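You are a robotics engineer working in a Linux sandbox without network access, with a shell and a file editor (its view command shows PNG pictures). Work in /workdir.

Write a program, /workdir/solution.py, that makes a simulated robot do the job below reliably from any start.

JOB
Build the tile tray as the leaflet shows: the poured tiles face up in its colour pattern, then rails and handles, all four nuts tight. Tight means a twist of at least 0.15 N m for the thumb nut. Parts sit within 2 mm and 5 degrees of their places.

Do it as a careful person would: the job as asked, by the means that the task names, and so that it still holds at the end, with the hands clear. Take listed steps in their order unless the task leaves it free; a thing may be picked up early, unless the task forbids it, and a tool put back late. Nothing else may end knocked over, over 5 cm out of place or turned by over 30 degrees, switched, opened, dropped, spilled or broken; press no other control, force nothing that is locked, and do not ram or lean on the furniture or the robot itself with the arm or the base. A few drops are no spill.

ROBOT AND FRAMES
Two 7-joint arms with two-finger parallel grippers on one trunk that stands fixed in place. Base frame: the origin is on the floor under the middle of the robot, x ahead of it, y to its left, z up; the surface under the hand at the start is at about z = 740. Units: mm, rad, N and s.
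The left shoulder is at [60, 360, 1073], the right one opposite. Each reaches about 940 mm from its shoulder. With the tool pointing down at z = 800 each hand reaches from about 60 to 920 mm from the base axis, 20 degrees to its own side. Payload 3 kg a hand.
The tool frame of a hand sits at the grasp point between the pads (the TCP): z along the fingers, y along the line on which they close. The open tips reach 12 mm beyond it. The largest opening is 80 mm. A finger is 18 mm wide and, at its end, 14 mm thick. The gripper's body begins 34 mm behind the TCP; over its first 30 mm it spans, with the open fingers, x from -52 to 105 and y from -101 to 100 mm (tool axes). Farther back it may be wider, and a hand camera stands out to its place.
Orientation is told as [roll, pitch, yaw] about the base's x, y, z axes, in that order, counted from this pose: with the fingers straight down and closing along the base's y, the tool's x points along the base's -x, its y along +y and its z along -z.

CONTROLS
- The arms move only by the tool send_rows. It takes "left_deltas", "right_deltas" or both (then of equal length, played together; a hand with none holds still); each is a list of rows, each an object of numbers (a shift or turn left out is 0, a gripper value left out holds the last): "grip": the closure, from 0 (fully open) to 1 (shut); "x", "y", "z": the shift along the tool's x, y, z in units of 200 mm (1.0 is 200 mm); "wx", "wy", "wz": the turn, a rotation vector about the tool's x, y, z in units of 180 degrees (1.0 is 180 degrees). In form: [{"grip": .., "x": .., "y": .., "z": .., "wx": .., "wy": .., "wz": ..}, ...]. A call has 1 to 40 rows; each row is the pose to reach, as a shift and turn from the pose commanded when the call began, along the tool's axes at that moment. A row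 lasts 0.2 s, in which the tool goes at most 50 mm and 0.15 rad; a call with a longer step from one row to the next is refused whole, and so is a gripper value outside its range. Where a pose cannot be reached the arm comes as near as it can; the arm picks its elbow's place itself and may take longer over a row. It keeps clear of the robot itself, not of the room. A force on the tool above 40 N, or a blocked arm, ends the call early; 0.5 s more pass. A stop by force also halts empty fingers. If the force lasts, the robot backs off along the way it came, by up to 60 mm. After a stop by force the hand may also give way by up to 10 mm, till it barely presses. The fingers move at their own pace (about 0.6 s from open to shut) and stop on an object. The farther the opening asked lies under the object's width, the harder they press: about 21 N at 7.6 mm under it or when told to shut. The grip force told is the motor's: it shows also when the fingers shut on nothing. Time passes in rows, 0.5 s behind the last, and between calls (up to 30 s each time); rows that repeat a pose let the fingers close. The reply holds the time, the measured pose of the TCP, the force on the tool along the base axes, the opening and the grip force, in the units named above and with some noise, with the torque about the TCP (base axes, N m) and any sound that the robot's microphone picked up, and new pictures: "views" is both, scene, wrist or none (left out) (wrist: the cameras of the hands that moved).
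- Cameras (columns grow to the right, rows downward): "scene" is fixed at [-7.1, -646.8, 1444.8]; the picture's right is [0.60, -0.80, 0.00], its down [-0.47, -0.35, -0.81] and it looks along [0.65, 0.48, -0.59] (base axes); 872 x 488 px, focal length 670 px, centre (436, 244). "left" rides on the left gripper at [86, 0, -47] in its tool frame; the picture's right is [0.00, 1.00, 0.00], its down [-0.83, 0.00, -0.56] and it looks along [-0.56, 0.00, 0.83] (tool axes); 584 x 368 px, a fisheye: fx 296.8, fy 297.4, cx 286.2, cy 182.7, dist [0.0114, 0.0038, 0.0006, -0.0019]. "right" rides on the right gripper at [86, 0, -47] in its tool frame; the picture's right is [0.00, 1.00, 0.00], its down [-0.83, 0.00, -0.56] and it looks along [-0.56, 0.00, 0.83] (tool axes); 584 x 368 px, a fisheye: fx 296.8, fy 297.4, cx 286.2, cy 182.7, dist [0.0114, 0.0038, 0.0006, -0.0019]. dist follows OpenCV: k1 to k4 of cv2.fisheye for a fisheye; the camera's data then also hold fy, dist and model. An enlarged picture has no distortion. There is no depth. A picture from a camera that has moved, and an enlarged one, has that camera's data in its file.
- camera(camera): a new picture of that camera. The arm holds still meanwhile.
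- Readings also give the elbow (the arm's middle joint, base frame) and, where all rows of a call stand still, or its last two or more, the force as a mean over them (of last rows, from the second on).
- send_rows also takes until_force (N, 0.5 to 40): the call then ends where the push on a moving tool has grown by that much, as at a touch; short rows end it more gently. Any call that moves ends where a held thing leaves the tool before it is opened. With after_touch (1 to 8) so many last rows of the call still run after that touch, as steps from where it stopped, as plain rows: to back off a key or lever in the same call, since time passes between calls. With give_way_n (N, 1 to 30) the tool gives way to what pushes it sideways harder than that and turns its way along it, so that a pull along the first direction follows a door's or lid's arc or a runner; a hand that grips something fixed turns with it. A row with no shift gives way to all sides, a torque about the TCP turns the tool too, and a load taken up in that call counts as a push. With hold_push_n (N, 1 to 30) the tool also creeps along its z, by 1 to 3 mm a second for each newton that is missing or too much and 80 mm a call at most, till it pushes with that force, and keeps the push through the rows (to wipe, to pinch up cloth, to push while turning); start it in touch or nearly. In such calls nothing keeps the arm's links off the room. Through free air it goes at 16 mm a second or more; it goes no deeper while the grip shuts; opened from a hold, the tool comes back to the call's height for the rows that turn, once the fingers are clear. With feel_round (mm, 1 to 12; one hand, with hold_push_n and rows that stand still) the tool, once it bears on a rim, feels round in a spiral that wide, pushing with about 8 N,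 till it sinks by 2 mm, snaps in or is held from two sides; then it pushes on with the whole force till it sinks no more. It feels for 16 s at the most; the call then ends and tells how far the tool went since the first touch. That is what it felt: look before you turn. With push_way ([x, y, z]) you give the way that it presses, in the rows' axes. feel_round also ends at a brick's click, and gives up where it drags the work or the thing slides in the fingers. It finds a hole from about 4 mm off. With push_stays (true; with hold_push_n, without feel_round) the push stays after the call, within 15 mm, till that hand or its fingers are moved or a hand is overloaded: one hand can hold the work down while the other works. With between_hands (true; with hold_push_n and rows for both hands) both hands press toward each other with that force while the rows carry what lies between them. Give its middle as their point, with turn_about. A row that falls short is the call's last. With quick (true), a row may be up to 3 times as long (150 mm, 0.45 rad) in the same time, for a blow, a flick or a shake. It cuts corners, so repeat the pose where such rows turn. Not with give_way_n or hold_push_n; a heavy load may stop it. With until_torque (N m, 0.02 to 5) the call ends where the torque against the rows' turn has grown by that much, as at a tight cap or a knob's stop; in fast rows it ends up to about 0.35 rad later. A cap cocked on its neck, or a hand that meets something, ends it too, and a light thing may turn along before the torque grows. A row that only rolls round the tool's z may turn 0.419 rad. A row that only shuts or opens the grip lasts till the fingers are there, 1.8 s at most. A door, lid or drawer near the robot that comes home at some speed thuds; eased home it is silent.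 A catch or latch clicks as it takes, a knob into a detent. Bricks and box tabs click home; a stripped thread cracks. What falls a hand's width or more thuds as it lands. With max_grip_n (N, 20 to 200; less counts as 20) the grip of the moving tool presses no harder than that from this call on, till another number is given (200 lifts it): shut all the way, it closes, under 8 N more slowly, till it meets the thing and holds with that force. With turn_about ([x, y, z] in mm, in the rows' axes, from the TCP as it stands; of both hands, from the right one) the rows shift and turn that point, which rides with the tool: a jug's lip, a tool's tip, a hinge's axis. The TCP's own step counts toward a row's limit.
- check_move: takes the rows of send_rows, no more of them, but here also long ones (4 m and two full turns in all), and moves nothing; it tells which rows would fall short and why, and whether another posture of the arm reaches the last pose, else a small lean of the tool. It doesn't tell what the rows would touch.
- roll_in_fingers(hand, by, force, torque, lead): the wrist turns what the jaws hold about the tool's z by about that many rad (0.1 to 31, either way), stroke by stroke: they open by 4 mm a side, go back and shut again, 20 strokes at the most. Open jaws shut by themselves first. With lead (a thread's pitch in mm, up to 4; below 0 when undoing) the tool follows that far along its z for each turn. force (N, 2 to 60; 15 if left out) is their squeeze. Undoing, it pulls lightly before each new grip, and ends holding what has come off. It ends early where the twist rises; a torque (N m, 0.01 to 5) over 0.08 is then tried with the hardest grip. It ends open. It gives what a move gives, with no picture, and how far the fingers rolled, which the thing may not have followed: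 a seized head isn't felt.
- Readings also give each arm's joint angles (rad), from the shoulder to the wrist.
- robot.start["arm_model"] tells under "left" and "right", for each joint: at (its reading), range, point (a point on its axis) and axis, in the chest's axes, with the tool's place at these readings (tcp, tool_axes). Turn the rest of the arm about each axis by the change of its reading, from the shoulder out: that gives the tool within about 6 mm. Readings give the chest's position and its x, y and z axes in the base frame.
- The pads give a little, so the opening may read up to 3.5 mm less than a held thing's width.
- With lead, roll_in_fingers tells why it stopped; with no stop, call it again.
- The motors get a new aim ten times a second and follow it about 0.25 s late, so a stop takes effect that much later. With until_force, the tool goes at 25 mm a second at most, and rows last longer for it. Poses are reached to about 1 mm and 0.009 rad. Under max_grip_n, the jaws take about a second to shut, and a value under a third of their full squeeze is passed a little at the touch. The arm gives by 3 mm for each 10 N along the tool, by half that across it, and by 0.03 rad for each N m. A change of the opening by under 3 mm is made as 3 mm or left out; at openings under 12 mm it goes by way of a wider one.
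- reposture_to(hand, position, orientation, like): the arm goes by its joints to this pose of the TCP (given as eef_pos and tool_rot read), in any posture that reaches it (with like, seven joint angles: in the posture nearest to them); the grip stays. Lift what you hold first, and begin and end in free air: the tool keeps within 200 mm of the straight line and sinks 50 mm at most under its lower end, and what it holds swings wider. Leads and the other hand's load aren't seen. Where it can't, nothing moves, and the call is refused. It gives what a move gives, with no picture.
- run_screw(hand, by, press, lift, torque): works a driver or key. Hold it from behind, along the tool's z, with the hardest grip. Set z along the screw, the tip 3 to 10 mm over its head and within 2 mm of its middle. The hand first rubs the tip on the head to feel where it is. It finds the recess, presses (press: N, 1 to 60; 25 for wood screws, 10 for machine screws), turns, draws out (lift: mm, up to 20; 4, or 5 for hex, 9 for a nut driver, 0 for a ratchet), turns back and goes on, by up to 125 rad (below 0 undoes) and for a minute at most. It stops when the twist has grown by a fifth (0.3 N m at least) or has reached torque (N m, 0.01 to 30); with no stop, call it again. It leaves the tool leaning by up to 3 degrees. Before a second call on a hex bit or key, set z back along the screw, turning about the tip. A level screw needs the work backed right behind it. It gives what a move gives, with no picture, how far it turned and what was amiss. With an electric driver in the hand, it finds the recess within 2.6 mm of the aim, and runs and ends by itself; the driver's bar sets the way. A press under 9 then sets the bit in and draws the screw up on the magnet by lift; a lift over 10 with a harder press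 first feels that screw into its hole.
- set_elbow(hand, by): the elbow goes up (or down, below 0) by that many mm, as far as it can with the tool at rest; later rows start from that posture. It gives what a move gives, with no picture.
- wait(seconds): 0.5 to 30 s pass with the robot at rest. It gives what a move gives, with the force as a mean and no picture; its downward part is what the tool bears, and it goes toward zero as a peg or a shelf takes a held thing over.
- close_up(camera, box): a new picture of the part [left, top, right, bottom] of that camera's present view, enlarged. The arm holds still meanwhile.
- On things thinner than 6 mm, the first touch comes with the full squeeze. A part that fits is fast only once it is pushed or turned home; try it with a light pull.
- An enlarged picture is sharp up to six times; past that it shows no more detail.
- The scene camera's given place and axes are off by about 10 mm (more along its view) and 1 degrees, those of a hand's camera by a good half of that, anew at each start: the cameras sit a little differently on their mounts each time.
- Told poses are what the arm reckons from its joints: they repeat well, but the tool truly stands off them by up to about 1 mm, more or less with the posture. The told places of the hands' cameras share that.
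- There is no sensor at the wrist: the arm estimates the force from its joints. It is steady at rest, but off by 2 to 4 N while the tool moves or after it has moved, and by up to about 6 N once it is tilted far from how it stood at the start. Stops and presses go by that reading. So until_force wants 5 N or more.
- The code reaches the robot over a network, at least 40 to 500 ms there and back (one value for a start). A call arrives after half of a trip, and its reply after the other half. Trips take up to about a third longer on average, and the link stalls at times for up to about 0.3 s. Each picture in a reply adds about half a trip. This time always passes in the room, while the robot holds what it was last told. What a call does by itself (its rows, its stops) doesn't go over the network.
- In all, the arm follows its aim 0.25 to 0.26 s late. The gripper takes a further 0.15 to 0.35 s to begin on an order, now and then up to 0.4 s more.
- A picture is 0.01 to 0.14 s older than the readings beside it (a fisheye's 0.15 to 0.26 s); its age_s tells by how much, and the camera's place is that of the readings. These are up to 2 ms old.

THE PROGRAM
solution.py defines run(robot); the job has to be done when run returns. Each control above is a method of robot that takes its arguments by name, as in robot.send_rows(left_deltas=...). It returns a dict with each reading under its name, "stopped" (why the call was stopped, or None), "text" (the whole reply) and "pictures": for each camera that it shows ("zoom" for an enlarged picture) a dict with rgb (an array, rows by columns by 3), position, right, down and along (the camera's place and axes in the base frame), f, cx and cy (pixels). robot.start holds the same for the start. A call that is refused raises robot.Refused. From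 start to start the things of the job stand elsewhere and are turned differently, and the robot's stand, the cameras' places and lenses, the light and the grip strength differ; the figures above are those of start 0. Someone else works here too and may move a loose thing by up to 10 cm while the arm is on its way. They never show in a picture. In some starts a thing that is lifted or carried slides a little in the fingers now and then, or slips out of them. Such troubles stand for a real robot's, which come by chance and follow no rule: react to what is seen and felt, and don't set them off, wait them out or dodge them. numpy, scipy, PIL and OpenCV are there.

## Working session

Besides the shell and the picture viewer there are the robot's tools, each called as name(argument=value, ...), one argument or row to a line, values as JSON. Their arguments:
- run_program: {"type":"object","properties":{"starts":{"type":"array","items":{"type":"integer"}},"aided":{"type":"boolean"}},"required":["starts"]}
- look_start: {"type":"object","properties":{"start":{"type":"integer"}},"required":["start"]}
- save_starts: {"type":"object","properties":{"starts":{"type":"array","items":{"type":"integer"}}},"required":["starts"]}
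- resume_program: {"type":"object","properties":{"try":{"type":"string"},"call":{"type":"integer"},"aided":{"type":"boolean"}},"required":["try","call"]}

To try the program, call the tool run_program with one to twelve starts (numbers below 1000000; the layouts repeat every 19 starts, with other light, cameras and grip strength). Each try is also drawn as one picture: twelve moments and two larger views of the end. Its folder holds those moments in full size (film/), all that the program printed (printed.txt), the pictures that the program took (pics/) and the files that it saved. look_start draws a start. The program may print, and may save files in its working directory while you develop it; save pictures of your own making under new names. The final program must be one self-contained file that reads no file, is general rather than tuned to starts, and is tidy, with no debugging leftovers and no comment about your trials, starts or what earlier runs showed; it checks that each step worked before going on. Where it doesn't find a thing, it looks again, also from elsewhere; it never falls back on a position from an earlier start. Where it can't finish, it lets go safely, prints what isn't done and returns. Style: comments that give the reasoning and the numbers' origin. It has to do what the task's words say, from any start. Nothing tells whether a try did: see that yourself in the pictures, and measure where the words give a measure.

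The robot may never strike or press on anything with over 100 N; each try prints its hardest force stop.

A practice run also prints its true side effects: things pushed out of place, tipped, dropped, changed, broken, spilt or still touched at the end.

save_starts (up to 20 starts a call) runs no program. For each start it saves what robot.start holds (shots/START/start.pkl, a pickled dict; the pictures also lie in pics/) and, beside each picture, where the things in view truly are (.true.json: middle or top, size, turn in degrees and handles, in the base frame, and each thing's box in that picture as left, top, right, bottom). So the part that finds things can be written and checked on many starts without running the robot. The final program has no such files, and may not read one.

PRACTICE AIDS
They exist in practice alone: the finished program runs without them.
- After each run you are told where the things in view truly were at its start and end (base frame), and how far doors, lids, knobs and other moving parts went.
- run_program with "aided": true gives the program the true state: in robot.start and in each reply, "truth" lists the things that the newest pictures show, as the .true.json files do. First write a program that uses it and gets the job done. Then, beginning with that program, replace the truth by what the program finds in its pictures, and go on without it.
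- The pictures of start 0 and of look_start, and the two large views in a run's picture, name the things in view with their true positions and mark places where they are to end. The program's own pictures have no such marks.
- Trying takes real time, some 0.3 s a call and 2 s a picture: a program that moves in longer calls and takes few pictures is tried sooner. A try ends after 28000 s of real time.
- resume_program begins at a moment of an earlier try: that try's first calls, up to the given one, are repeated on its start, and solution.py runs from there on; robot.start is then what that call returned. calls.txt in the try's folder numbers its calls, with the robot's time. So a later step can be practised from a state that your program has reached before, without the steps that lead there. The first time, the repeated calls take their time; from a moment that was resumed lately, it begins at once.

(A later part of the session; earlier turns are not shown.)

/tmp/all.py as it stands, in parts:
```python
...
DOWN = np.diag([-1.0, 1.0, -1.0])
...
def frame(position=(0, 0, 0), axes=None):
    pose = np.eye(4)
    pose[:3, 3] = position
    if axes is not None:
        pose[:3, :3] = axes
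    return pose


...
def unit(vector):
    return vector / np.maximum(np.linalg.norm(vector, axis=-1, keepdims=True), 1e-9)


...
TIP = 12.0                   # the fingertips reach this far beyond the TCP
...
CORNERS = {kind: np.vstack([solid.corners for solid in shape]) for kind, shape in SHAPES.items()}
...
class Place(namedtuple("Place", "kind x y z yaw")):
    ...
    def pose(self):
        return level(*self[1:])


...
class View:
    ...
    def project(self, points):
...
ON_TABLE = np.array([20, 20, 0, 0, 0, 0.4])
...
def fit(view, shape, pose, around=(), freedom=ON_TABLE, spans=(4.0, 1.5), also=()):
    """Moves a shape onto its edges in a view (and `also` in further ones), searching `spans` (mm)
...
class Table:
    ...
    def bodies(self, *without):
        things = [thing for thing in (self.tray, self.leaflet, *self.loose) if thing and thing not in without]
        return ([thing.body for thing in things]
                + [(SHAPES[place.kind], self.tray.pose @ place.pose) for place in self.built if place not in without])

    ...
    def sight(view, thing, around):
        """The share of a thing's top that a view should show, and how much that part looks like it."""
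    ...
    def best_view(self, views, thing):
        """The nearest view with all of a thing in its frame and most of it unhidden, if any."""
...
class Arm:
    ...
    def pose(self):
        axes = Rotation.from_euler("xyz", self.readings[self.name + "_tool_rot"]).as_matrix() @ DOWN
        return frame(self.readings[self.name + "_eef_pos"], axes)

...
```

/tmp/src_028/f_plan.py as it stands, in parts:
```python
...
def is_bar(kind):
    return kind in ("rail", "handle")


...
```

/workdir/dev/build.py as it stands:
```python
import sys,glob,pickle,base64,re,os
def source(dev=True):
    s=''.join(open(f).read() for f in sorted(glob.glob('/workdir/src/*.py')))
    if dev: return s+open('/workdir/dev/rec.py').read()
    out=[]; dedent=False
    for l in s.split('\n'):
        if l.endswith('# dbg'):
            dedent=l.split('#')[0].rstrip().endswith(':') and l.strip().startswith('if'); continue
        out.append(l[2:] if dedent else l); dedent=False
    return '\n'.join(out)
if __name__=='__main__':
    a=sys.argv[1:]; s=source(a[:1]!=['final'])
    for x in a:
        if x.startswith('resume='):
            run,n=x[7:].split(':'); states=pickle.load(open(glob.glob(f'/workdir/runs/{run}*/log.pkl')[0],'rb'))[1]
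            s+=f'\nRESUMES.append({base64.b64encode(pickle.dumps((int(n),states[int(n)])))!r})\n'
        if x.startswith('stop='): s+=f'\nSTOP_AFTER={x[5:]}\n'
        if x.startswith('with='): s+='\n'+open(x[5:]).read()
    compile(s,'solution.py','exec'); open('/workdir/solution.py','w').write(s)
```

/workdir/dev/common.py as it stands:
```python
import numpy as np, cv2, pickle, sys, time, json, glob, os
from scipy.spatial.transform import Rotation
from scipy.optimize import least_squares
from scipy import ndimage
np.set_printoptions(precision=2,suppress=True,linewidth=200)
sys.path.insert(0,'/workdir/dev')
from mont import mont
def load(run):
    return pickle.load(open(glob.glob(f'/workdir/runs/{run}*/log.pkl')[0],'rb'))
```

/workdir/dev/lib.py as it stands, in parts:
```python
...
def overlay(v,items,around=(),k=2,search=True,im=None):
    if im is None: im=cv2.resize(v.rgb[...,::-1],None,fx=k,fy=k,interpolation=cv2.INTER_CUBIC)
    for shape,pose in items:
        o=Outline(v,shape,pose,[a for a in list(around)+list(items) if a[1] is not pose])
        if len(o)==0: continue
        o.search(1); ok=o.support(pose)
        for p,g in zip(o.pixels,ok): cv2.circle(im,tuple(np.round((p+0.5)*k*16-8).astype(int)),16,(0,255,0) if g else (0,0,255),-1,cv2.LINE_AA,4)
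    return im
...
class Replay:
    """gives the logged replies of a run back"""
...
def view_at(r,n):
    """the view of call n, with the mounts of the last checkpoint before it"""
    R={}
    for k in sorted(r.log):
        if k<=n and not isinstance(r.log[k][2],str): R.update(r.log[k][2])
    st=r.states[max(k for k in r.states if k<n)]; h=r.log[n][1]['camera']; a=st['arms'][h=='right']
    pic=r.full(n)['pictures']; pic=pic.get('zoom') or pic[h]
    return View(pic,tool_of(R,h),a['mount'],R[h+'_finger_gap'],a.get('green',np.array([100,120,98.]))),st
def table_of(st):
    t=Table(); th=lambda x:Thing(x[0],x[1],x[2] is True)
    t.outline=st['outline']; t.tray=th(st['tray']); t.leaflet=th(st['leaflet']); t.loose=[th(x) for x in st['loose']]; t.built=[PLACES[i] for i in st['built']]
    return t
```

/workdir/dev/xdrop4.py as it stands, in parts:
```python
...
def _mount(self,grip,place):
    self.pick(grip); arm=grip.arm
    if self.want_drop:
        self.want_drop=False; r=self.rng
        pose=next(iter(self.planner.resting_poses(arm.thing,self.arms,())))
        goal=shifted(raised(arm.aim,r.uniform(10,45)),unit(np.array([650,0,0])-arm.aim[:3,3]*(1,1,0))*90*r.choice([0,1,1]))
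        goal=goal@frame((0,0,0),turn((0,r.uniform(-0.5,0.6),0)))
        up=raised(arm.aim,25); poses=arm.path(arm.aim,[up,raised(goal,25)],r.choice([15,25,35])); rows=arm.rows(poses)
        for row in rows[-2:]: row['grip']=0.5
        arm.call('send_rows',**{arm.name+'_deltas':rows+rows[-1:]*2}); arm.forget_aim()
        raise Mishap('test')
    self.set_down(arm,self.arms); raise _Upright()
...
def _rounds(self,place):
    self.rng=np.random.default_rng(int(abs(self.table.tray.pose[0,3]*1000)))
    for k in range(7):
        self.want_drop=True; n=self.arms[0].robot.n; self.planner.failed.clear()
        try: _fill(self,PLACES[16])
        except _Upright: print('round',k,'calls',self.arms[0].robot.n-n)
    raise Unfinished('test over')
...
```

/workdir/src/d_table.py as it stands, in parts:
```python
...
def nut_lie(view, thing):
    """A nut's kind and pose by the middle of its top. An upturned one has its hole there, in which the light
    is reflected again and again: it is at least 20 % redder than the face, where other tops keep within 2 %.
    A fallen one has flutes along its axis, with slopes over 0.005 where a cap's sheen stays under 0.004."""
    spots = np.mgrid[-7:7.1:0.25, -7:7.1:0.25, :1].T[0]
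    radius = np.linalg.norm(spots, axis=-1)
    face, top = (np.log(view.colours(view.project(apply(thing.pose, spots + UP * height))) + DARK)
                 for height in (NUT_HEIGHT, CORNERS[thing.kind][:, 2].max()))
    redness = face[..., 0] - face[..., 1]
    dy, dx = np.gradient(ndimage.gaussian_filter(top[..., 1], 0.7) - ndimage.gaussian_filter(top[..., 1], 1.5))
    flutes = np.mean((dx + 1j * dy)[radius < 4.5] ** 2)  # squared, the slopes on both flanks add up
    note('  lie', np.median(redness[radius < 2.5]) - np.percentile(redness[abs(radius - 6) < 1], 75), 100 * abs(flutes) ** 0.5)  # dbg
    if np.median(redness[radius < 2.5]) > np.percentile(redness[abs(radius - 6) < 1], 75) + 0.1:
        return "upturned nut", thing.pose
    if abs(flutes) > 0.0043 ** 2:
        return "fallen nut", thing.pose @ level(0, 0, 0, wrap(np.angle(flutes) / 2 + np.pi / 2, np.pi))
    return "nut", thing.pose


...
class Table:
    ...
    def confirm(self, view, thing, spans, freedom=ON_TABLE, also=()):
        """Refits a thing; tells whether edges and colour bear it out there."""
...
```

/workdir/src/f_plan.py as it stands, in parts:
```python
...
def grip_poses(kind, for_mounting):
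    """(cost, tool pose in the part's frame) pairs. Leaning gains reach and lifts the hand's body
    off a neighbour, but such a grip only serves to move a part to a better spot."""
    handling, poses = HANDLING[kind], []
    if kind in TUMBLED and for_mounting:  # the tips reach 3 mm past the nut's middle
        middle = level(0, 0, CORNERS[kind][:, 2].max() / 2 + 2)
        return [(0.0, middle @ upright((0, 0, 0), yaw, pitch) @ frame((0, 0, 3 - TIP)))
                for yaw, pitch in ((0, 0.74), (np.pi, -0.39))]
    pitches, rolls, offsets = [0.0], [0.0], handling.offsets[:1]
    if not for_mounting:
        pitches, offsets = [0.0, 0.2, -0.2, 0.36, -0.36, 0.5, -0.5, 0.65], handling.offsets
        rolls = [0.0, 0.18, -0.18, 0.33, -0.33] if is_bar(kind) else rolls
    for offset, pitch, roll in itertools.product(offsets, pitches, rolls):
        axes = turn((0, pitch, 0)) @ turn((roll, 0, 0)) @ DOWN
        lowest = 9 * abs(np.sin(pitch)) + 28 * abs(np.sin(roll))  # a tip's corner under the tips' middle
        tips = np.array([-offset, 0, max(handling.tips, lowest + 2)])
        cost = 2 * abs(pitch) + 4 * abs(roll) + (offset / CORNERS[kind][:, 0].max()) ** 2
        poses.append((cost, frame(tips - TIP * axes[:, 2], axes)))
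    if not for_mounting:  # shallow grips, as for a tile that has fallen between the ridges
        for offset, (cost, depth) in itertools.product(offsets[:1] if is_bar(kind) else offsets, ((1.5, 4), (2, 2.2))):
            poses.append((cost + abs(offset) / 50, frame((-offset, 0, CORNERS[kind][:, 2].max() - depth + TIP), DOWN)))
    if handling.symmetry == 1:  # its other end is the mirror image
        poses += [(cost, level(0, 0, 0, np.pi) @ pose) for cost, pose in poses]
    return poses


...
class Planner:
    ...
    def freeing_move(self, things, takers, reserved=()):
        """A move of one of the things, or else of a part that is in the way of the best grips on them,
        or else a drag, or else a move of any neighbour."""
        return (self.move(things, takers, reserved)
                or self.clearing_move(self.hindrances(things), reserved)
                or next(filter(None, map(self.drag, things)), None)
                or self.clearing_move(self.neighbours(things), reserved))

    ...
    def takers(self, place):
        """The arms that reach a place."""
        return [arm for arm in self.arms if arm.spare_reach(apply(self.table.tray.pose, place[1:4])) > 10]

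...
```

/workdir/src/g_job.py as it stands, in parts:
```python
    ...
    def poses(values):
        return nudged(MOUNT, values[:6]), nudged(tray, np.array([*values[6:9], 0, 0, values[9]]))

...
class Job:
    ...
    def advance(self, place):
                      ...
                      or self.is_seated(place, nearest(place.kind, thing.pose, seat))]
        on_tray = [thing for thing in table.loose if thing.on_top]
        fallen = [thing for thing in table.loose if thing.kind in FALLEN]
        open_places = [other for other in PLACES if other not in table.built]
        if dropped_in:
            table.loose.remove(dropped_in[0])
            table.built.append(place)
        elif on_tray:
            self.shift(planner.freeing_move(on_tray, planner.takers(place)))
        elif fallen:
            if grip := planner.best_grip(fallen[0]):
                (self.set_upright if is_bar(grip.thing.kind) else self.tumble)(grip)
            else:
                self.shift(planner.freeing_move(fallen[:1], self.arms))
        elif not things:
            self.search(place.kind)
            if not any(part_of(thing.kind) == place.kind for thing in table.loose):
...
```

View /workdir/view/a.png

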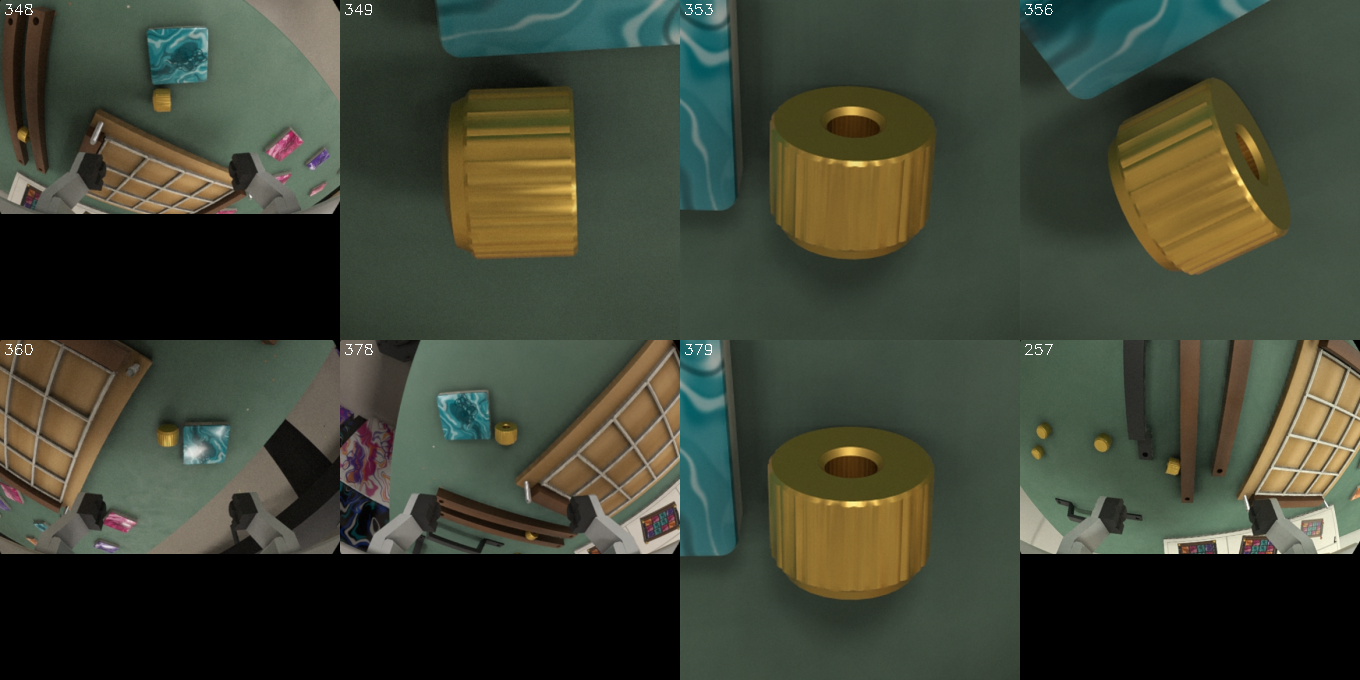

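```bash
cd /workdir; sed -n 56,146p src/f_plan.py | sed -n 45,91p; sed -n 246,324p src/f_plan.py
```

```text
    """How a tile comes to rest at a spot: on the plane over the ground that is lowest under its middle."""
    flat = level(*pose[:2, 3], 0, yaw_of(pose))
    ground = relief.under(apply(flat, UNDERSIDE))
    z, along_x, along_y = linprog((1, 0, 0), -np.insert(UNDERSIDE[:, :2], 0, 1, 1), -ground, bounds=(None, None)).x
    return flat @ frame(UP * z, turn(np.arctan((along_y, -along_x, 0))))


class Planner:
    """Weighs grips and spots against reach and the room that the hand needs."""

    def __init__(self, table, arms):
        self.table, self.arms = table, arms
        self.trying = None  # the tool pose at which a hand is at work
        self.failed = []    # those at which something went wrong
        self.dragged = []   # the poses to which a part was to be slid

    def strain(self, arm, tool):
        """The cost of a tool pose: infinite out of reach, higher near the limits or after a failure."""
        if not arm.reaches(tool):
            return np.inf
        offsets = [np.abs(tool - other) for other in self.failed]
        repeats = sum(offset.max() < 8 and offset[:3, :3].max() < 0.1 for offset in offsets)
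        return max(0, 1 - arm.spare_reach(tool[:3, 3], tool[:3, 2]) / 40) + max(0, arm.twist(tool) - 1.6) + repeats

    def effort(self, arm, tool):
        """The cost of going to a tool pose from where the arm is."""
        change = arm.coordinates(tool) - arm.coordinates(arm.aim)
        return self.strain(arm, tool) + np.linalg.norm(change[:3]) / 1000 + abs(change[5]) / 10

    def opening(self, relief, tool, width):
        """The roomiest opening with which the hand can come straight down to a pose, if any."""
        gaps = (round(width + 2 * slack) for slack in SLACKS)
        return next((gap for gap in gaps if relief.clearance(apply(tool, hand_points(gap))) > 0), None)

    def grips(self, thing, for_mounting, relief):
        """All grips on a thing that an arm reaches and that leave room for the hand."""
        width, ways = HANDLING[thing.kind].width, grip_poses(thing.kind, for_mounting)
        for pose, (cost, grip) in itertools.product(symmetric(thing.kind, thing.pose), ways):
            tool = pose @ grip
            opening = self.opening(relief, tool, width)
            for arm in self.arms if opening else ():
                total = cost + self.strain(arm, tool) + (width + 2 * SLACKS[0] - opening) / 10
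                if total < np.inf:
                    yield Grip(total, arm, thing, pose, tool, opening)

    def best_grip(self, thing, *without):
        """The best of a thing's upright grips, if any."""
            outward = unit((top - arm.shoulder) * (1, 1, 0))
            axes = turn(np.cross(outward, UP) * lean) @ turn((0, 0, yaw)) @ DOWN
            tips = np.insert(rectangle(18, 28), 2, TIP, 1) @ axes.T
            lowest = tips[tips[:, 2] < tips[:, 2].min() + 0.3].mean(0)
            tool = frame(top - outward * half_width * min(lean, 0.5) - lowest, axes)
            cost = 2 * lean + self.strain(arm, tool)
            if cost < np.inf:
                options.append(Drag(cost + self.strain(arm, shifted(tool, shift)), arm, thing, tool, shift))
        way = np.linspace(0, 1, 9)[:, None, None] * shift
        return next((drag for drag in sorted(options, key=lambda drag: drag.cost)
                     if drag.cost < np.inf and relief.clearance(apply(drag.tool, hand_points(0)) + way) > 0), None)

    def slide(self, thing, way, relief):
        """The poses in which a thing may be left as it is slid one way, till it meets something."""
        border = min(self.table.inside(thing.points).min() - 1, 10)  # to be kept from the table's edge
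        rocking = thing.on_top and thing.kind in COLOURS  # over the ridges, which it can't climb from a pocket
        step, every = (2.5, 2) if rocking else (10, 3)
        pose = settled(thing.pose, relief) if rocking else thing.pose
        for count in range(1, 25 if rocking else 13):
            pose = shifted(pose, step * way)
            points = apply(pose, UNDERSIDE) if rocking else Thing(thing.kind, pose).points
            if relief.clearance(points) < -1.8 or self.table.inside(points).min() < border:
                return
            pose = settled(pose, relief) if rocking else pose
            if rocking and abs(pose[2, 3] - TABLE_Z - FLOOR) < 1:  # flat in a pocket, it may be past gripping
                return
            if count % every == 0 and count > 2:
                yield pose

    def drag(self, thing):
        """A way to slide a thing to where it can be gripped, or else nearer or off what it lies on, if any."""
        relief, options = self.table.relief(2, thing), []
        ground = self.table.relief(0, thing) if thing.on_top else relief

        def reach(pose):
            return min(max(arm.spare_reach(pose[:3, 3]) for arm in self.arms), 40)

        for angle in yaw_of(thing.pose) + np.arange(16) * np.pi / 8:
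            for goal in self.slide(thing, np.array([np.cos(angle), np.sin(angle), 0]), ground):
                gain = reach(goal) - reach(thing.pose)
                cost = min((grip.cost for grip in self.grips(Thing(thing.kind, goal), False, relief)), default=np.inf)
                if cost < np.inf or gain > 15 or thing.on_top:
                    repeats = sum(apart(goal, other) < 12 for other in self.dragged)
                    options.append((min(cost, 6 - gain / 50) + apart(goal, thing.pose) / 150 + 2 * repeats,
                                    (goal - thing.pose)[:3, 3] * (1, 1, 0)))
        drags = (self.fingertip(thing, shift, relief) for _, shift in sorted(options, key=lambda option: option[0]))
        return next(filter(None, drags), None)

    def freeing_move(self, things, takers, reserved=()):
        """A move of one of the things, or else of a part that is in the way of the best grips on them,
        or else a drag, or else a move of any neighbour."""
        return (self.move(things, takers, reserved)
                or self.clearing_move(self.hindrances(things), reserved)
                or next(filter(None, map(self.drag, things)), None)
                or self.clearing_move(self.neighbours(things), reserved))

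    def hindrances(self, things):
        """For each of the best grips on the things: its spot, and the loose parts that are in its way."""
        relief = self.table.relief(2, *self.table.loose)
        grips = [grip for thing in things for grip in self.grips(thing, False, relief)]
        for grip in sorted(grips, key=lambda grip: grip.cost)[:6]:
            hand = apply(grip.tool, hand_points(round(HANDLING[grip.thing.kind].width + 2 * SLACKS[-1])))
            yield grip.tool, [other for other in self.table.loose
                              if other is not grip.thing and Relief([other.body], 2).clearance(hand) <= 0]

    def neighbours(self, things):
        """For each of the things: its spot, and the loose parts under a hand's body there."""
        for thing in things:
            yield thing.pose, [other for other in self.table.loose if other is not thing
                               and np.linalg.norm(other.points - thing.pose[:3, 3], axis=1).min() < 130]

    def clearing_move(self, cases, reserved):
        """A move that takes one of some parts away from a spot, for the first of the cases that has one."""
        for spot, parts in cases:
            ground = [prism(circle(280), 0, 5, "robot")], level(*spot[:2, 3], TABLE_Z)
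            if move := self.move(parts, self.arms, [*reserved, ground]):
                return move
        return None
```

```bash
cd /workdir; sed -n '/^class Table/,$p' src/d_table.py | sed -n '/def sight/,$p'
```

```text
    def sight(view, thing, around):
        """The share of a thing's top that a view should show, and how much that part looks like it."""
        points = apply(thing.pose, face_points(thing.kind))
        pixels, distances = view.project(points), np.linalg.norm(points - view.eye, axis=1)
        depth = cast([*around, thing.body, *view.hand], view.eye, unit(points - view.eye))[0]
        shown = view.shows(pixels, 4) & (depth > distances - 4) & (distances < RANGE)
        if not shown.any():
            return 0.0, 0.0
        columns, rows = pixels[shown].round().astype(int).T
        return shown.mean(), marked(view, thing.kind)[rows, columns].mean()

    def best_view(self, views, thing):
        """The nearest view with all of a thing in its frame and most of it unhidden, if any."""
        around, best, highest = self.bodies(thing), None, 0
        for view in views:
            shown = self.sight(view, thing, around)[0] * view.shows(view.project(thing.corners), 6).all()
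            worth = shown / np.linalg.norm(view.eye - thing.pose[:3, 3])
            if shown > 0.7 and worth > highest:
                best, highest = view, worth
        return best

    def confirm(self, view, thing, spans, freedom=ON_TABLE, also=()):
        """Refits a thing; tells whether edges and colour bear it out there."""
        around = self.bodies(thing)
        pose, support = fit(view, *thing.body, around, ON_TOP if thing.on_top else freedom, spans, also)
        if thing.on_top:  # a view hardly shows a height, but nothing lies under its lowest ground
            points, ray = Thing(thing.kind, pose).points, view.eye - pose[:3, 3]
            sunk = Relief(around, 0).under(points).min() - points[:, 2].min()
            pose = shifted(pose, ray * max(sunk, 0) / ray[2])
        shown, likeness = self.sight(view, Thing(thing.kind, pose), around)
        note('    confirm', thing.kind, pose[:3, 3], tilt_of(pose), support, shown, likeness) if thing.on_top else 0  # dbg
        # A nut's flanks mirror the table, teal is close to its green, and a fallen handle has
        # many edges between black and black: their outlines are faint.
        least = {"nut": 0.25, "teal": 0.4, "handle": 0.45}.get(part_of(thing.kind), 0.55)
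        if part_of(thing.kind) == "nut" and likeness > (0.65 if thing in self.loose else 0.9):
            least = 0  # brass can only be a nut, even if it lies in a way that has another outline
        if freedom is CLOSE and likeness > 0.85:
            least *= 0.6  # from close by, an error of 2 mm in the arm's height already misses half of the edges
        # On the tray's many colours it takes more likeness to be sure. Beyond 45 degrees another face is up.
        if shown < 0.3 or likeness < (0.65 if thing.on_top else 0.4) or support < least or tilt_of(pose) > np.pi / 4:
            return False
        thing.pose = pose
        return True

    def observe(self, views):
        """Follows the loose parts that the views show, drops those that are gone and adds new ones."""
        for thing in list(self.loose):
            # One flat view may miss a far part, which even a shift by 10 cm leaves out of the hand's way.
            if len(views) == 1 and np.linalg.norm(thing.points - views[0].tool[:3, 3], axis=1).min() > 280:
                continue
            view = self.best_view(views, thing)
            if view is None:
                sights = [self.sight(view, thing, self.bodies(thing)) for view in views]
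                gone = any(shown > 0.35 and likeness < 0.25 for shown, likeness in sights)
            else:
                gone = not self.confirm(view, thing, (5, 2))
            if gone:
                self.loose.remove(thing)
        self.discover(views)

    def discover(self, views, stacked=None):
        """Looks for the parts that are missing; for a tile of the colour `stacked` also on top of like ones."""
        for kind in filter(lambda kind: part_of(kind) in self.missing(), TEMPLATES):
            known = [body for body in self.bodies() if body[0] is not SHAPES.get(stacked)]
            expected = [self.expected(view, known) for view in views]
            masks = [self.unexplained(view, kind, materials) for view, materials in zip(views, expected)]
            for pose in matches(views, masks, kind, 0.35):
                if part_of(kind) in self.missing():
                    self.add(views, Thing(kind, pose))
            # The views disagree on where a part lies that has fallen on other things.
            for view, mask in zip(views, masks):
                for pose in matches([view], [mask], kind, 0.35) if part_of(kind) in self.missing() else ():
                    for thing in (Thing(kind, pose), *self.lifted(view, Thing(kind, pose))):
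                        if part_of(kind) not in self.missing() or self.add(views, thing):
                            break

    def lifted(self, view, thing):
        """A match assumes the table's height. These lie on the same line of sight, on top of other things."""
        relief, top = self.relief(0), apply(thing.pose, UP * TEMPLATES[thing.kind][0][0][0])
        for height in range(6, 45, 6):
            pose = shifted(thing.pose, (view.eye - top) * height / (view.eye - top)[2])
            ground = relief.under(apply(pose, face_points(thing.kind))) - TABLE_Z
            if np.percentile(ground, 40) - 3 < height < ground.max() + 3:
                yield Thing(thing.kind, pose, on_top=True)

    def add(self, views, thing):
        """Takes up a matched thing if a fit bears it out, there is room for it and it is none of the known ones."""
        view = self.best_view(views, thing)
        also = [other for other in views if other is not view and thing.on_top]
        if view is None or not self.confirm(view, thing, (14, 7, 3, 2) if thing.on_top else (9, 4, 2), also=also):
            return False
        sights = apply(thing.pose, face_points(thing.kind)) - view.eye
        alike = [body for body in self.bodies() for kind, shape in SHAPES.items()
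                 if body[0] is shape and part_of(kind) == part_of(thing.kind)]
        # It takes several views to tell a tile from a like one 8 mm under it.
        behind = cast(alike, view.eye, unit(sights))[0] - np.linalg.norm(sights, axis=1)
        if (behind < (6 if also and thing.kind in COLOURS else np.inf)).mean() > 0.4:
            return True
        underside = apply(thing.pose, face_points(thing.kind) * (1, 1, 0))
        if not thing.on_top and (self.relief(0).under(underside) > TABLE_Z + 3).mean() > 0.1:
            return False
        self.loose.append(thing)
        return True
```

```bash
cd /workdir; cat > dev/x20.py <<'E'
from lib import *
r=Replay('057_start343',1)
v,st=view_at(r,360); t=table_of(st)
for th in t.loose:
    d=np.linalg.norm(th.points-v.tool[:3,3],axis=1).min()
    if d>280: continue
    bv=t.best_view([v],th); s=t.sight(v,th,t.bodies(th))
    sup=fit(v,*th.body,t.bodies(th),ON_TABLE,(5,2))[1] if bv else None
    ray=unit(v.eye-th.pose[:3,3])
    print(th.kind,th.pose[:3,3],round(d),bv is not None,np.round(s,2),sup,v.project(th.pose[:3,3]),np.degrees(np.arcsin(ray[2])).round())
cv2.imwrite('/workdir/view/a.png',overlay(v,[x.body for x in t.loose if x.kind=='magenta'],t.bodies(),2))
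E
dev/py dev/x20.py; grep -h "no longer where" runs/049*/trace.txt runs/051*/trace.txt | sort | uniq -c
```

```text
rail [ 674.67 -156.26  740.  ] 184 False [0. 0.] None [ 271.28 -187.38] 54.0
rail [ 665.33 -114.06  740.  ] 153 False [0. 0.] None [ 246.37 -125.4 ] 64.0
handle [ 598.56 -219.92  740.  ] 233 False [0. 0.] None [ 451.43 -182.33] 44.0
magenta [637.16 282.44 740.  ] 260 False [0. 0.] None [130.5  316.36] 24.0
magenta [565.99 201.02 740.  ] 187 True [0.88 0.87] 0.3877551020408163 [205.47 307.51] 30.0
teal [530.35   7.61 740.  ] 97 True [1.  0.8] 0.8142076502732241 [353.93 175.36] 55.0
nut [ 703.53 -134.32  740.  ] 208 False [0. 0.] None [ 199.46 -172.68] 53.0
fallen nut [574.02  14.51 739.99] 83 True [1. 1.] 0.9473684210526315 [287.83 154.67] 62.0
      1 ## !!! MISHAP a part is no longer where it was: {'handle': 1}
      1 ## !!! MISHAP a part is no longer where it was: {'purple': 1}
```

View /workdir/view/a.png

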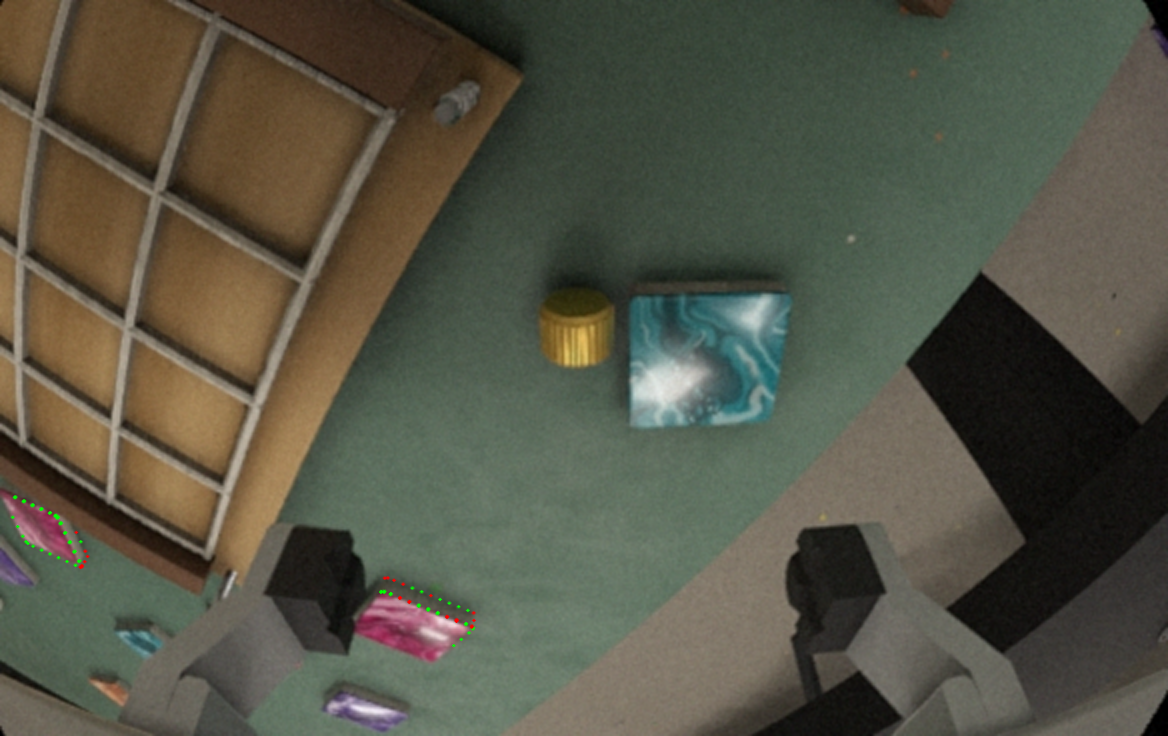

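```bash
cd /workdir; cat > /tmp/e.py <<'E'
def sub(f,old,new):
    s=open(f).read(); assert s.count(old)==1,(f,old); open(f,'w').write(s.replace(old,new))
sub('src/d_table.py','''                gone = not self.confirm(view, thing, (5, 2))
''','''                # One view may show too few of a part's edges; its colour then tells that it is still there.
                staying = len(views) == 1 and self.sight(view, thing, self.bodies(thing))[1] > 0.8
                gone = not self.confirm(view, thing, (5, 2)) and not staying
''')
sub('src/d_table.py','''    if abs(flutes) > 0.0043 ** 2:
''','''    if abs(flutes) > (0.003 if thing.kind == "fallen nut" else 0.0043) ** 2:  # seen along them, flutes are faint
''')
sub('src/f_plan.py','''        for offset, (cost, depth) in itertools.product(offsets[:1] if is_bar(kind) else offsets, ((1.5, 4), (2, 2.2))):
            poses.append((cost + abs(offset) / 50, frame((-offset, 0, CORNERS[kind][:, 2].max() - depth + TIP), DOWN)))
''','''        depths = {"nut": (5,), "fallen nut": (12,)}.get(kind, (4, 2.2))  # past a nut's chamfer, or its middle
        for offset, (cost, depth) in itertools.product(offsets[:1] if is_bar(kind) else offsets, zip((1.5, 2), depths)):
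            poses.append((cost + abs(offset) / 50, frame((-offset, 0, CORNERS[kind][:, 2].max() - depth + TIP), DOWN)))
''')
sub('src/g_job.py','''planner.freeing_move(on_tray, planner.takers(place)))''','''planner.freeing_move(on_tray, planner.takers(place) or self.arms))''')
E
python3 /tmp/e.py; grep -n "takers(" src/*.py; sed -n 196,204p src/f_plan.py
sed -i 's/for k in range(7)/for k in range(9)/; s/r.uniform(10,45)/r.uniform(10,70)/' dev/xdrop4.py; python3 dev/build.py with=dev/xdrop4.py
```

```text
src/f_plan.py:326:    def takers(self, place):
src/f_plan.py:338:        return all(self.takers(place) for place in places) and self.leaflet_distance(points).min() > 92
src/g_job.py:663:            self.shift(planner.freeing_move(on_tray, planner.takers(place) or self.arms))
src/g_job.py:678:            self.shift(planner.freeing_move(things, planner.takers(place)))
        return best

    def resting_poses(self, thing, takers, reserved):
        """Poses on the bare table with room for the fingers, within the takers' reach, the best first."""
        heights = Relief([*self.table.bodies(thing), *reserved], 0)
        # A hand's body passes over all that is under 45 mm high, and needs 115 mm beside the rest.
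        room, headroom = (cv2.distanceTransform((heights.heights < TABLE_Z + z).astype(np.uint8), cv2.DIST_L2, 5)
                          for z in (1, 45))
        spots = np.mgrid[300:900:20, -700:700:20, :1].reshape(3, -1).T + UP * TABLE_Z
```

run_program(
  starts=[343,347,354,345],
)

```text
start 343: the program ran to its end; ended at 788 s after 611 calls; force stops 0; side effects: none; picture: runs/058_start343/film.png
truly, at the start (base frame, mm): tray base middle [732.0, 77.0, 760.0], turned -96.0 degrees; poured tile middle [904.0, 466.0, 744.0], turned 84.0 degrees; poured tile middle [638.0, 285.0, 744.0], turned 120.0 degrees; poured tile middle [531.0, 9.0, 744.0], turned -149.0 degrees; poured tile middle [557.0, 336.0, 744.0], turned -7.0 degrees; poured tile middle [563.0, 204.0, 744.0], turned 173.0 degrees; poured tile middle [533.0, 549.0, 744.0], turned -59.0 degrees; poured tile middle [865.0, 283.0, 744.0], turned -175.0 degrees; poured tile middle [635.0, 524.0, 744.0], turned -129.0 degrees; poured tile middle [843.0, 367.0, 744.0], turned -52.0 degrees; poured tile middle [709.0, 373.0, 744.0], turned 46.0 degrees; poured tile middle [785.0, 273.0, 744.0], turned -78.0 degrees; poured tile middle [760.0, 544.0, 744.0], turned 132.0 degrees; side rail middle [667.0, -113.0, 748.0], turned 0.0 degrees; tray handle middle [600.0, -217.0, 758.0], turned -94.0 degrees; side rail middle [675.0, -152.0, 748.0], turned 0.0 degrees
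truly, at the end (base frame, mm): tray base middle [732.0, 78.0, 760.0], turned -97.0 degrees; poured tile middle [904.0, 466.0, 744.0], turned 84.0 degrees; poured tile middle [638.0, 285.0, 744.0], turned 120.0 degrees; poured tile middle [531.0, 9.0, 744.0], turned -149.0 degrees; poured tile middle [557.0, 336.0, 744.0], turned -7.0 degrees; poured tile middle [563.0, 204.0, 744.0], turned 173.0 degrees; poured tile middle [533.0, 549.0, 744.0], turned -59.0 degrees; poured tile middle [865.0, 283.0, 744.0], turned -175.0 degrees; poured tile middle [635.0, 524.0, 744.0], turned -129.0 degrees; poured tile middle [843.0, 367.0, 744.0], turned -52.0 degrees; poured tile middle [709.0, 373.0, 744.0], turned 46.0 degrees; poured tile middle [785.0, 273.0, 744.0], turned -78.0 degrees; poured tile middle [760.0, 544.0, 744.0], turned 132.0 degrees; side rail middle [721.0, -420.0, 748.0], turned 0.0 degrees; tray handle middle [599.0, -217.0, 758.0], turned -94.0 degrees; side rail middle [722.0, -360.0, 748.0], turned 0.0 degrees
mishap at 16 nut test
round 0 calls 44
mishap at 16 nut test
round 1 calls 44
mishap at 16 nut test
mishap at 16 nut another face of the part is up
round 2 calls 90
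mishap at 16 nut test
round 3 calls 60
mishap at 16 nut test
mishap at 16 nut another face of the part is up
round 4 calls 62
mishap at 16 nut test
round 5 calls 44
mishap at 16 nut test
mishap at 16 nut another face of the part is up
mishap at 16 nut the fingers shut to 0.0 mm on a thing 20.8 mm wide
mishap at 16 nut another face of the part is up
mishap at 16 nut there is no room for the fingers
round 6 calls 125
mishap at 16 nut test
round 7 calls 62
mishap at 16 nut test
round 8 calls 45
Not finished: test over. Still to be mounted: {'orange': 2, 'magenta': 4, 'teal': 4, 'purple': 2, 'rail': 2, 'handle': 2, 'nut': 4}

start 347: the program ran to its end; ended at 870 s after 674 calls; force stops 0; side effects: none; picture: runs/058_start347/film.png
truly, at the start (base frame, mm): tray base middle [691.0, 48.0, 760.0], turned 171.0 degrees; poured tile middle [841.0, 292.0, 744.0], turned 100.0 degrees; poured tile middle [870.0, 493.0, 744.0], turned -62.0 degrees; poured tile middle [522.0, 295.0, 744.0], turned 17.0 degrees; poured tile middle [507.0, 508.0, 744.0], turned -120.0 degrees; poured tile middle [713.0, 304.0, 744.0], turned -117.0 degrees; poured tile middle [634.0, 313.0, 744.0], turned 9.0 degrees; poured tile middle [727.0, 218.0, 744.0], turned -160.0 degrees; poured tile middle [782.0, 511.0, 744.0], turned -172.0 degrees; poured tile middle [723.0, 406.0, 744.0], turned 166.0 degrees; poured tile middle [653.0, 605.0, 744.0], turned -102.0 degrees; poured tile middle [643.0, 426.0, 744.0], turned -178.0 degrees; poured tile middle [539.0, 415.0, 744.0], turned -174.0 degrees; side rail middle [617.0, -105.0, 748.0], turned -3.0 degrees; tray handle middle [870.0, -340.0, 758.0], turned 175.0 degrees; side rail middle [675.0, -152.0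, 748.0], turned 0.0 degrees
truly, at the end (base frame, mm): tray base middle [691.0, 48.0, 760.0], turned 171.0 degrees; poured tile middle [841.0, 292.0, 744.0], turned 100.0 degrees; poured tile middle [870.0, 493.0, 744.0], turned -62.0 degrees; poured tile middle [522.0, 295.0, 744.0], turned 17.0 degrees; poured tile middle [507.0, 508.0, 744.0], turned -120.0 degrees; poured tile middle [713.0, 304.0, 744.0], turned -117.0 degrees; poured tile middle [634.0, 313.0, 744.0], turned 9.0 degrees; poured tile middle [727.0, 218.0, 744.0], turned -160.0 degrees; poured tile middle [782.0, 511.0, 744.0], turned -172.0 degrees; poured tile middle [723.0, 406.0, 744.0], turned 166.0 degrees; poured tile middle [653.0, 605.0, 744.0], turned -102.0 degrees; poured tile middle [643.0, 426.0, 744.0], turned -178.0 degrees; poured tile middle [539.0, 415.0, 744.0], turned -174.0 degrees; side rail middle [617.0, -105.0, 748.0], turned -3.0 degrees; tray handle middle [870.0, -340.0, 758.0], turned 175.0 degrees; side rail middle [675.0, -148.0, 748.0], turned -2.0 degrees
mishap at 16 nut test
round 0 calls 45
mishap at 16 nut test
mishap at 16 nut another face of the part is up
mishap at 16 nut another face of the part is up
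round 1 calls 110
mishap at 16 nut test
round 2 calls 44
mishap at 16 nut test
round 3 calls 44
mishap at 16 nut test
round 4 calls 44
mishap at 16 nut test
mishap at 16 nut another face of the part is up
mishap at 16 nut another face of the part is up
mishap at 16 nut stopped in row 4 (right hand): the held thing left the tool; the comma
round 5 calls 131
mishap at 16 nut test
mishap at 16 nut another face of the part is up
mishap at 16 nut a part is no longer where it was: {'handle': 1}
round 6 calls 108
mishap at 16 nut test
mishap at 16 nut the fingers shut to 0.0 mm on a thing 20.8 mm wide
round 7 calls 69
mishap at 16 nut test
round 8 calls 44
Not finished: test over. Still to be mounted: {'orange': 2, 'magenta': 4, 'teal': 4, 'purple': 2, 'rail': 2, 'handle': 2, 'nut': 4}

start 354: the program ran to its end; ended at 144 s after 86 calls; force stops 0; side effects: none; picture: runs/058_start354/film.png
truly, at the start (base frame, mm): tray base middle [687.0, 34.0, 760.0], turned -86.0 degrees; poured tile middle [654.0, 543.0, 744.0], turned -68.0 degrees; poured tile middle [572.0, 561.0, 744.0], turned -91.0 degrees; poured tile middle [526.0, 277.0, 744.0], turned -6.0 degrees; poured tile middle [837.0, 342.0, 744.0], turned -89.0 degrees; poured tile middle [530.0, 438.0, 744.0], turned -44.0 degrees; poured tile middle [518.0, 68.0, 744.0], turned 103.0 degrees; poured tile middle [736.0, 247.0, 744.0], turned 96.0 degrees; poured tile middle [680.0, 329.0, 744.0], turned 105.0 degrees; poured tile middle [792.0, 487.0, 744.0], turned 92.0 degrees; poured tile middle [489.0, 186.0, 744.0], turned -38.0 degrees; poured tile middle [458.0, 348.0, 744.0], turned -77.0 degrees; poured tile middle [690.0, 457.0, 744.0], turned -137.0 degrees; side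 rail middle [559.0, -148.0, 748.0], turned 9.0 degrees; tray handle middle [583.0, -337.0, 758.0], turned 0.0 degrees; side rail middle [625.0, -202.0, 748.0], turned 0.0 degrees
truly, at the end (base frame, mm): tray base middle [687.0, 34.0, 760.0], turned -86.0 degrees; poured tile middle [654.0, 543.0, 744.0], turned -68.0 degrees; poured tile middle [572.0, 561.0, 744.0], turned -91.0 degrees; poured tile middle [526.0, 277.0, 744.0], turned -6.0 degrees; poured tile middle [837.0, 342.0, 744.0], turned -89.0 degrees; poured tile middle [530.0, 438.0, 744.0], turned -44.0 degrees; poured tile middle [518.0, 68.0, 744.0], turned 103.0 degrees; poured tile middle [736.0, 247.0, 744.0], turned 96.0 degrees; poured tile middle [680.0, 329.0, 744.0], turned 105.0 degrees; poured tile middle [792.0, 487.0, 744.0], turned 92.0 degrees; poured tile middle [489.0, 186.0, 744.0], turned -38.0 degrees; poured tile middle [458.0, 348.0, 744.0], turned -77.0 degrees; poured tile middle [690.0, 457.0, 744.0], turned -137.0 degrees; side rail middle [559.0, -148.0, 748.0], turned 9.0 degrees; tray handle middle [583.0, -337.0, 758.0], turned 0.0 degrees; side rail middle [625.0, -202.0, 748.0], turned 0.0 degrees
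mishap at 16 nut test
mishap at 16 nut the right arm fell short
mishap at 16 nut the right arm fell short
mishap at 16 nut the right arm fell short
mishap at 16 nut the right arm fell short
mishap at 16 nut the right arm fell short
mishap at 16 nut the right arm fell short
mishap at 16 nut the right arm fell short
mishap at 16 nut the right arm fell short
mishap at 16 nut the right arm fell short
mishap at 16 nut the right arm fell short
mishap at 16 nut the right arm fell short
mishap at 16 nut the right arm fell short
Not finished: the right arm fell short. Still to be mounted: {'orange': 2, 'magenta': 4, 'teal': 4, 'purple': 2, 'rail': 2, 'handle': 2, 'nut': 4}
The right hand couldn't be put away: the right arm fell short
The right hand couldn't be put away: the right arm fell short
The right hand couldn't be put away: the right arm fell short

start 345: the program ran to its end; ended at 866 s after 688 calls; force stops 0; side effects: none; picture: runs/058_start345/film.png
truly, at the start (base frame, mm): tray base middle [695.0, -47.0, 760.0], turned -53.0 degrees; poured tile middle [863.0, 168.0, 744.0], turned -83.0 degrees; poured tile middle [674.0, 394.0, 744.0], turned -78.0 degrees; poured tile middle [582.0, 332.0, 744.0], turned 136.0 degrees; poured tile middle [753.0, 234.0, 744.0], turned 154.0 degrees; poured tile middle [574.0, 541.0, 744.0], turned -65.0 degrees; poured tile middle [583.0, 202.0, 744.0], turned 171.0 degrees; poured tile middle [679.0, 177.0, 744.0], turned 175.0 degrees; poured tile middle [671.0, 283.0, 744.0], turned -79.0 degrees; poured tile middle [503.0, 209.0, 744.0], turned -48.0 degrees; poured tile middle [891.0, 383.0, 744.0], turned 166.0 degrees; poured tile middle [678.0, 521.0, 744.0], turned -115.0 degrees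; poured tile middle [844.0, 254.0, 744.0], turned -178.0 degrees; side rail middle [507.0, -200.0, 748.0], turned -92.0 degrees; tray handle middle [674.0, -309.0, 758.0], turned -80.0 degrees; side rail middle [683.0, -250.0, 748.0], turned 2.0 degrees
truly, at the end (base frame, mm): tray base middle [695.0, -47.0, 760.0], turned -53.0 degrees; poured tile middle [863.0, 168.0, 744.0], turned -83.0 degrees; poured tile middle [674.0, 394.0, 744.0], turned -78.0 degrees; poured tile middle [582.0, 332.0, 744.0], turned 136.0 degrees; poured tile middle [753.0, 234.0, 744.0], turned 154.0 degrees; poured tile middle [574.0, 541.0, 744.0], turned -65.0 degrees; poured tile middle [583.0, 202.0, 744.0], turned 171.0 degrees; poured tile middle [679.0, 177.0, 744.0], turned 175.0 degrees; poured tile middle [671.0, 283.0, 744.0], turned -79.0 degrees; poured tile middle [503.0, 209.0, 744.0], turned -48.0 degrees; poured tile middle [891.0, 383.0, 744.0], turned 166.0 degrees; poured tile middle [678.0, 521.0, 744.0], turned -115.0 degrees; poured tile middle [844.0, 254.0, 744.0], turned -178.0 degrees; side rail middle [507.0, -200.0, 748.0], turned -92.0 degrees; tray handle middle [674.0, -309.0, 758.0], turned -80.0 degrees; side rail middle [683.0, -250.0, 748.0], turned 2.0 degrees
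mishap at 16 nut test
mishap at 16 nut another face of the part is up
mishap at 16 nut another face of the part is up
round 0 calls 107
mishap at 16 nut test
mishap at 16 nut another face of the part is up
mishap at 16 nut another face of the part is up
round 1 calls 119
mishap at 16 nut test
mishap at 16 nut another face of the part is up
round 2 calls 77
mishap at 16 nut test
mishap at 16 nut the fingers shut to 0.0 mm on a thing 20.8 mm wide
round 3 calls 69
mishap at 16 nut test
round 4 calls 44
mishap at 16 nut test
round 5 calls 44
mishap at 16 nut test
mishap at 16 nut another face of the part is up
mishap at 16 nut another face of the part is up
round 6 calls 107
mishap at 16 nut test
round 7 calls 44
mishap at 16 nut test
round 8 calls 44
Not finished: test over. Still to be mounted: {'orange': 2, 'magenta': 4, 'teal': 4, 'purple': 2, 'rail': 2, 'handle': 2, 'nut': 4}
```

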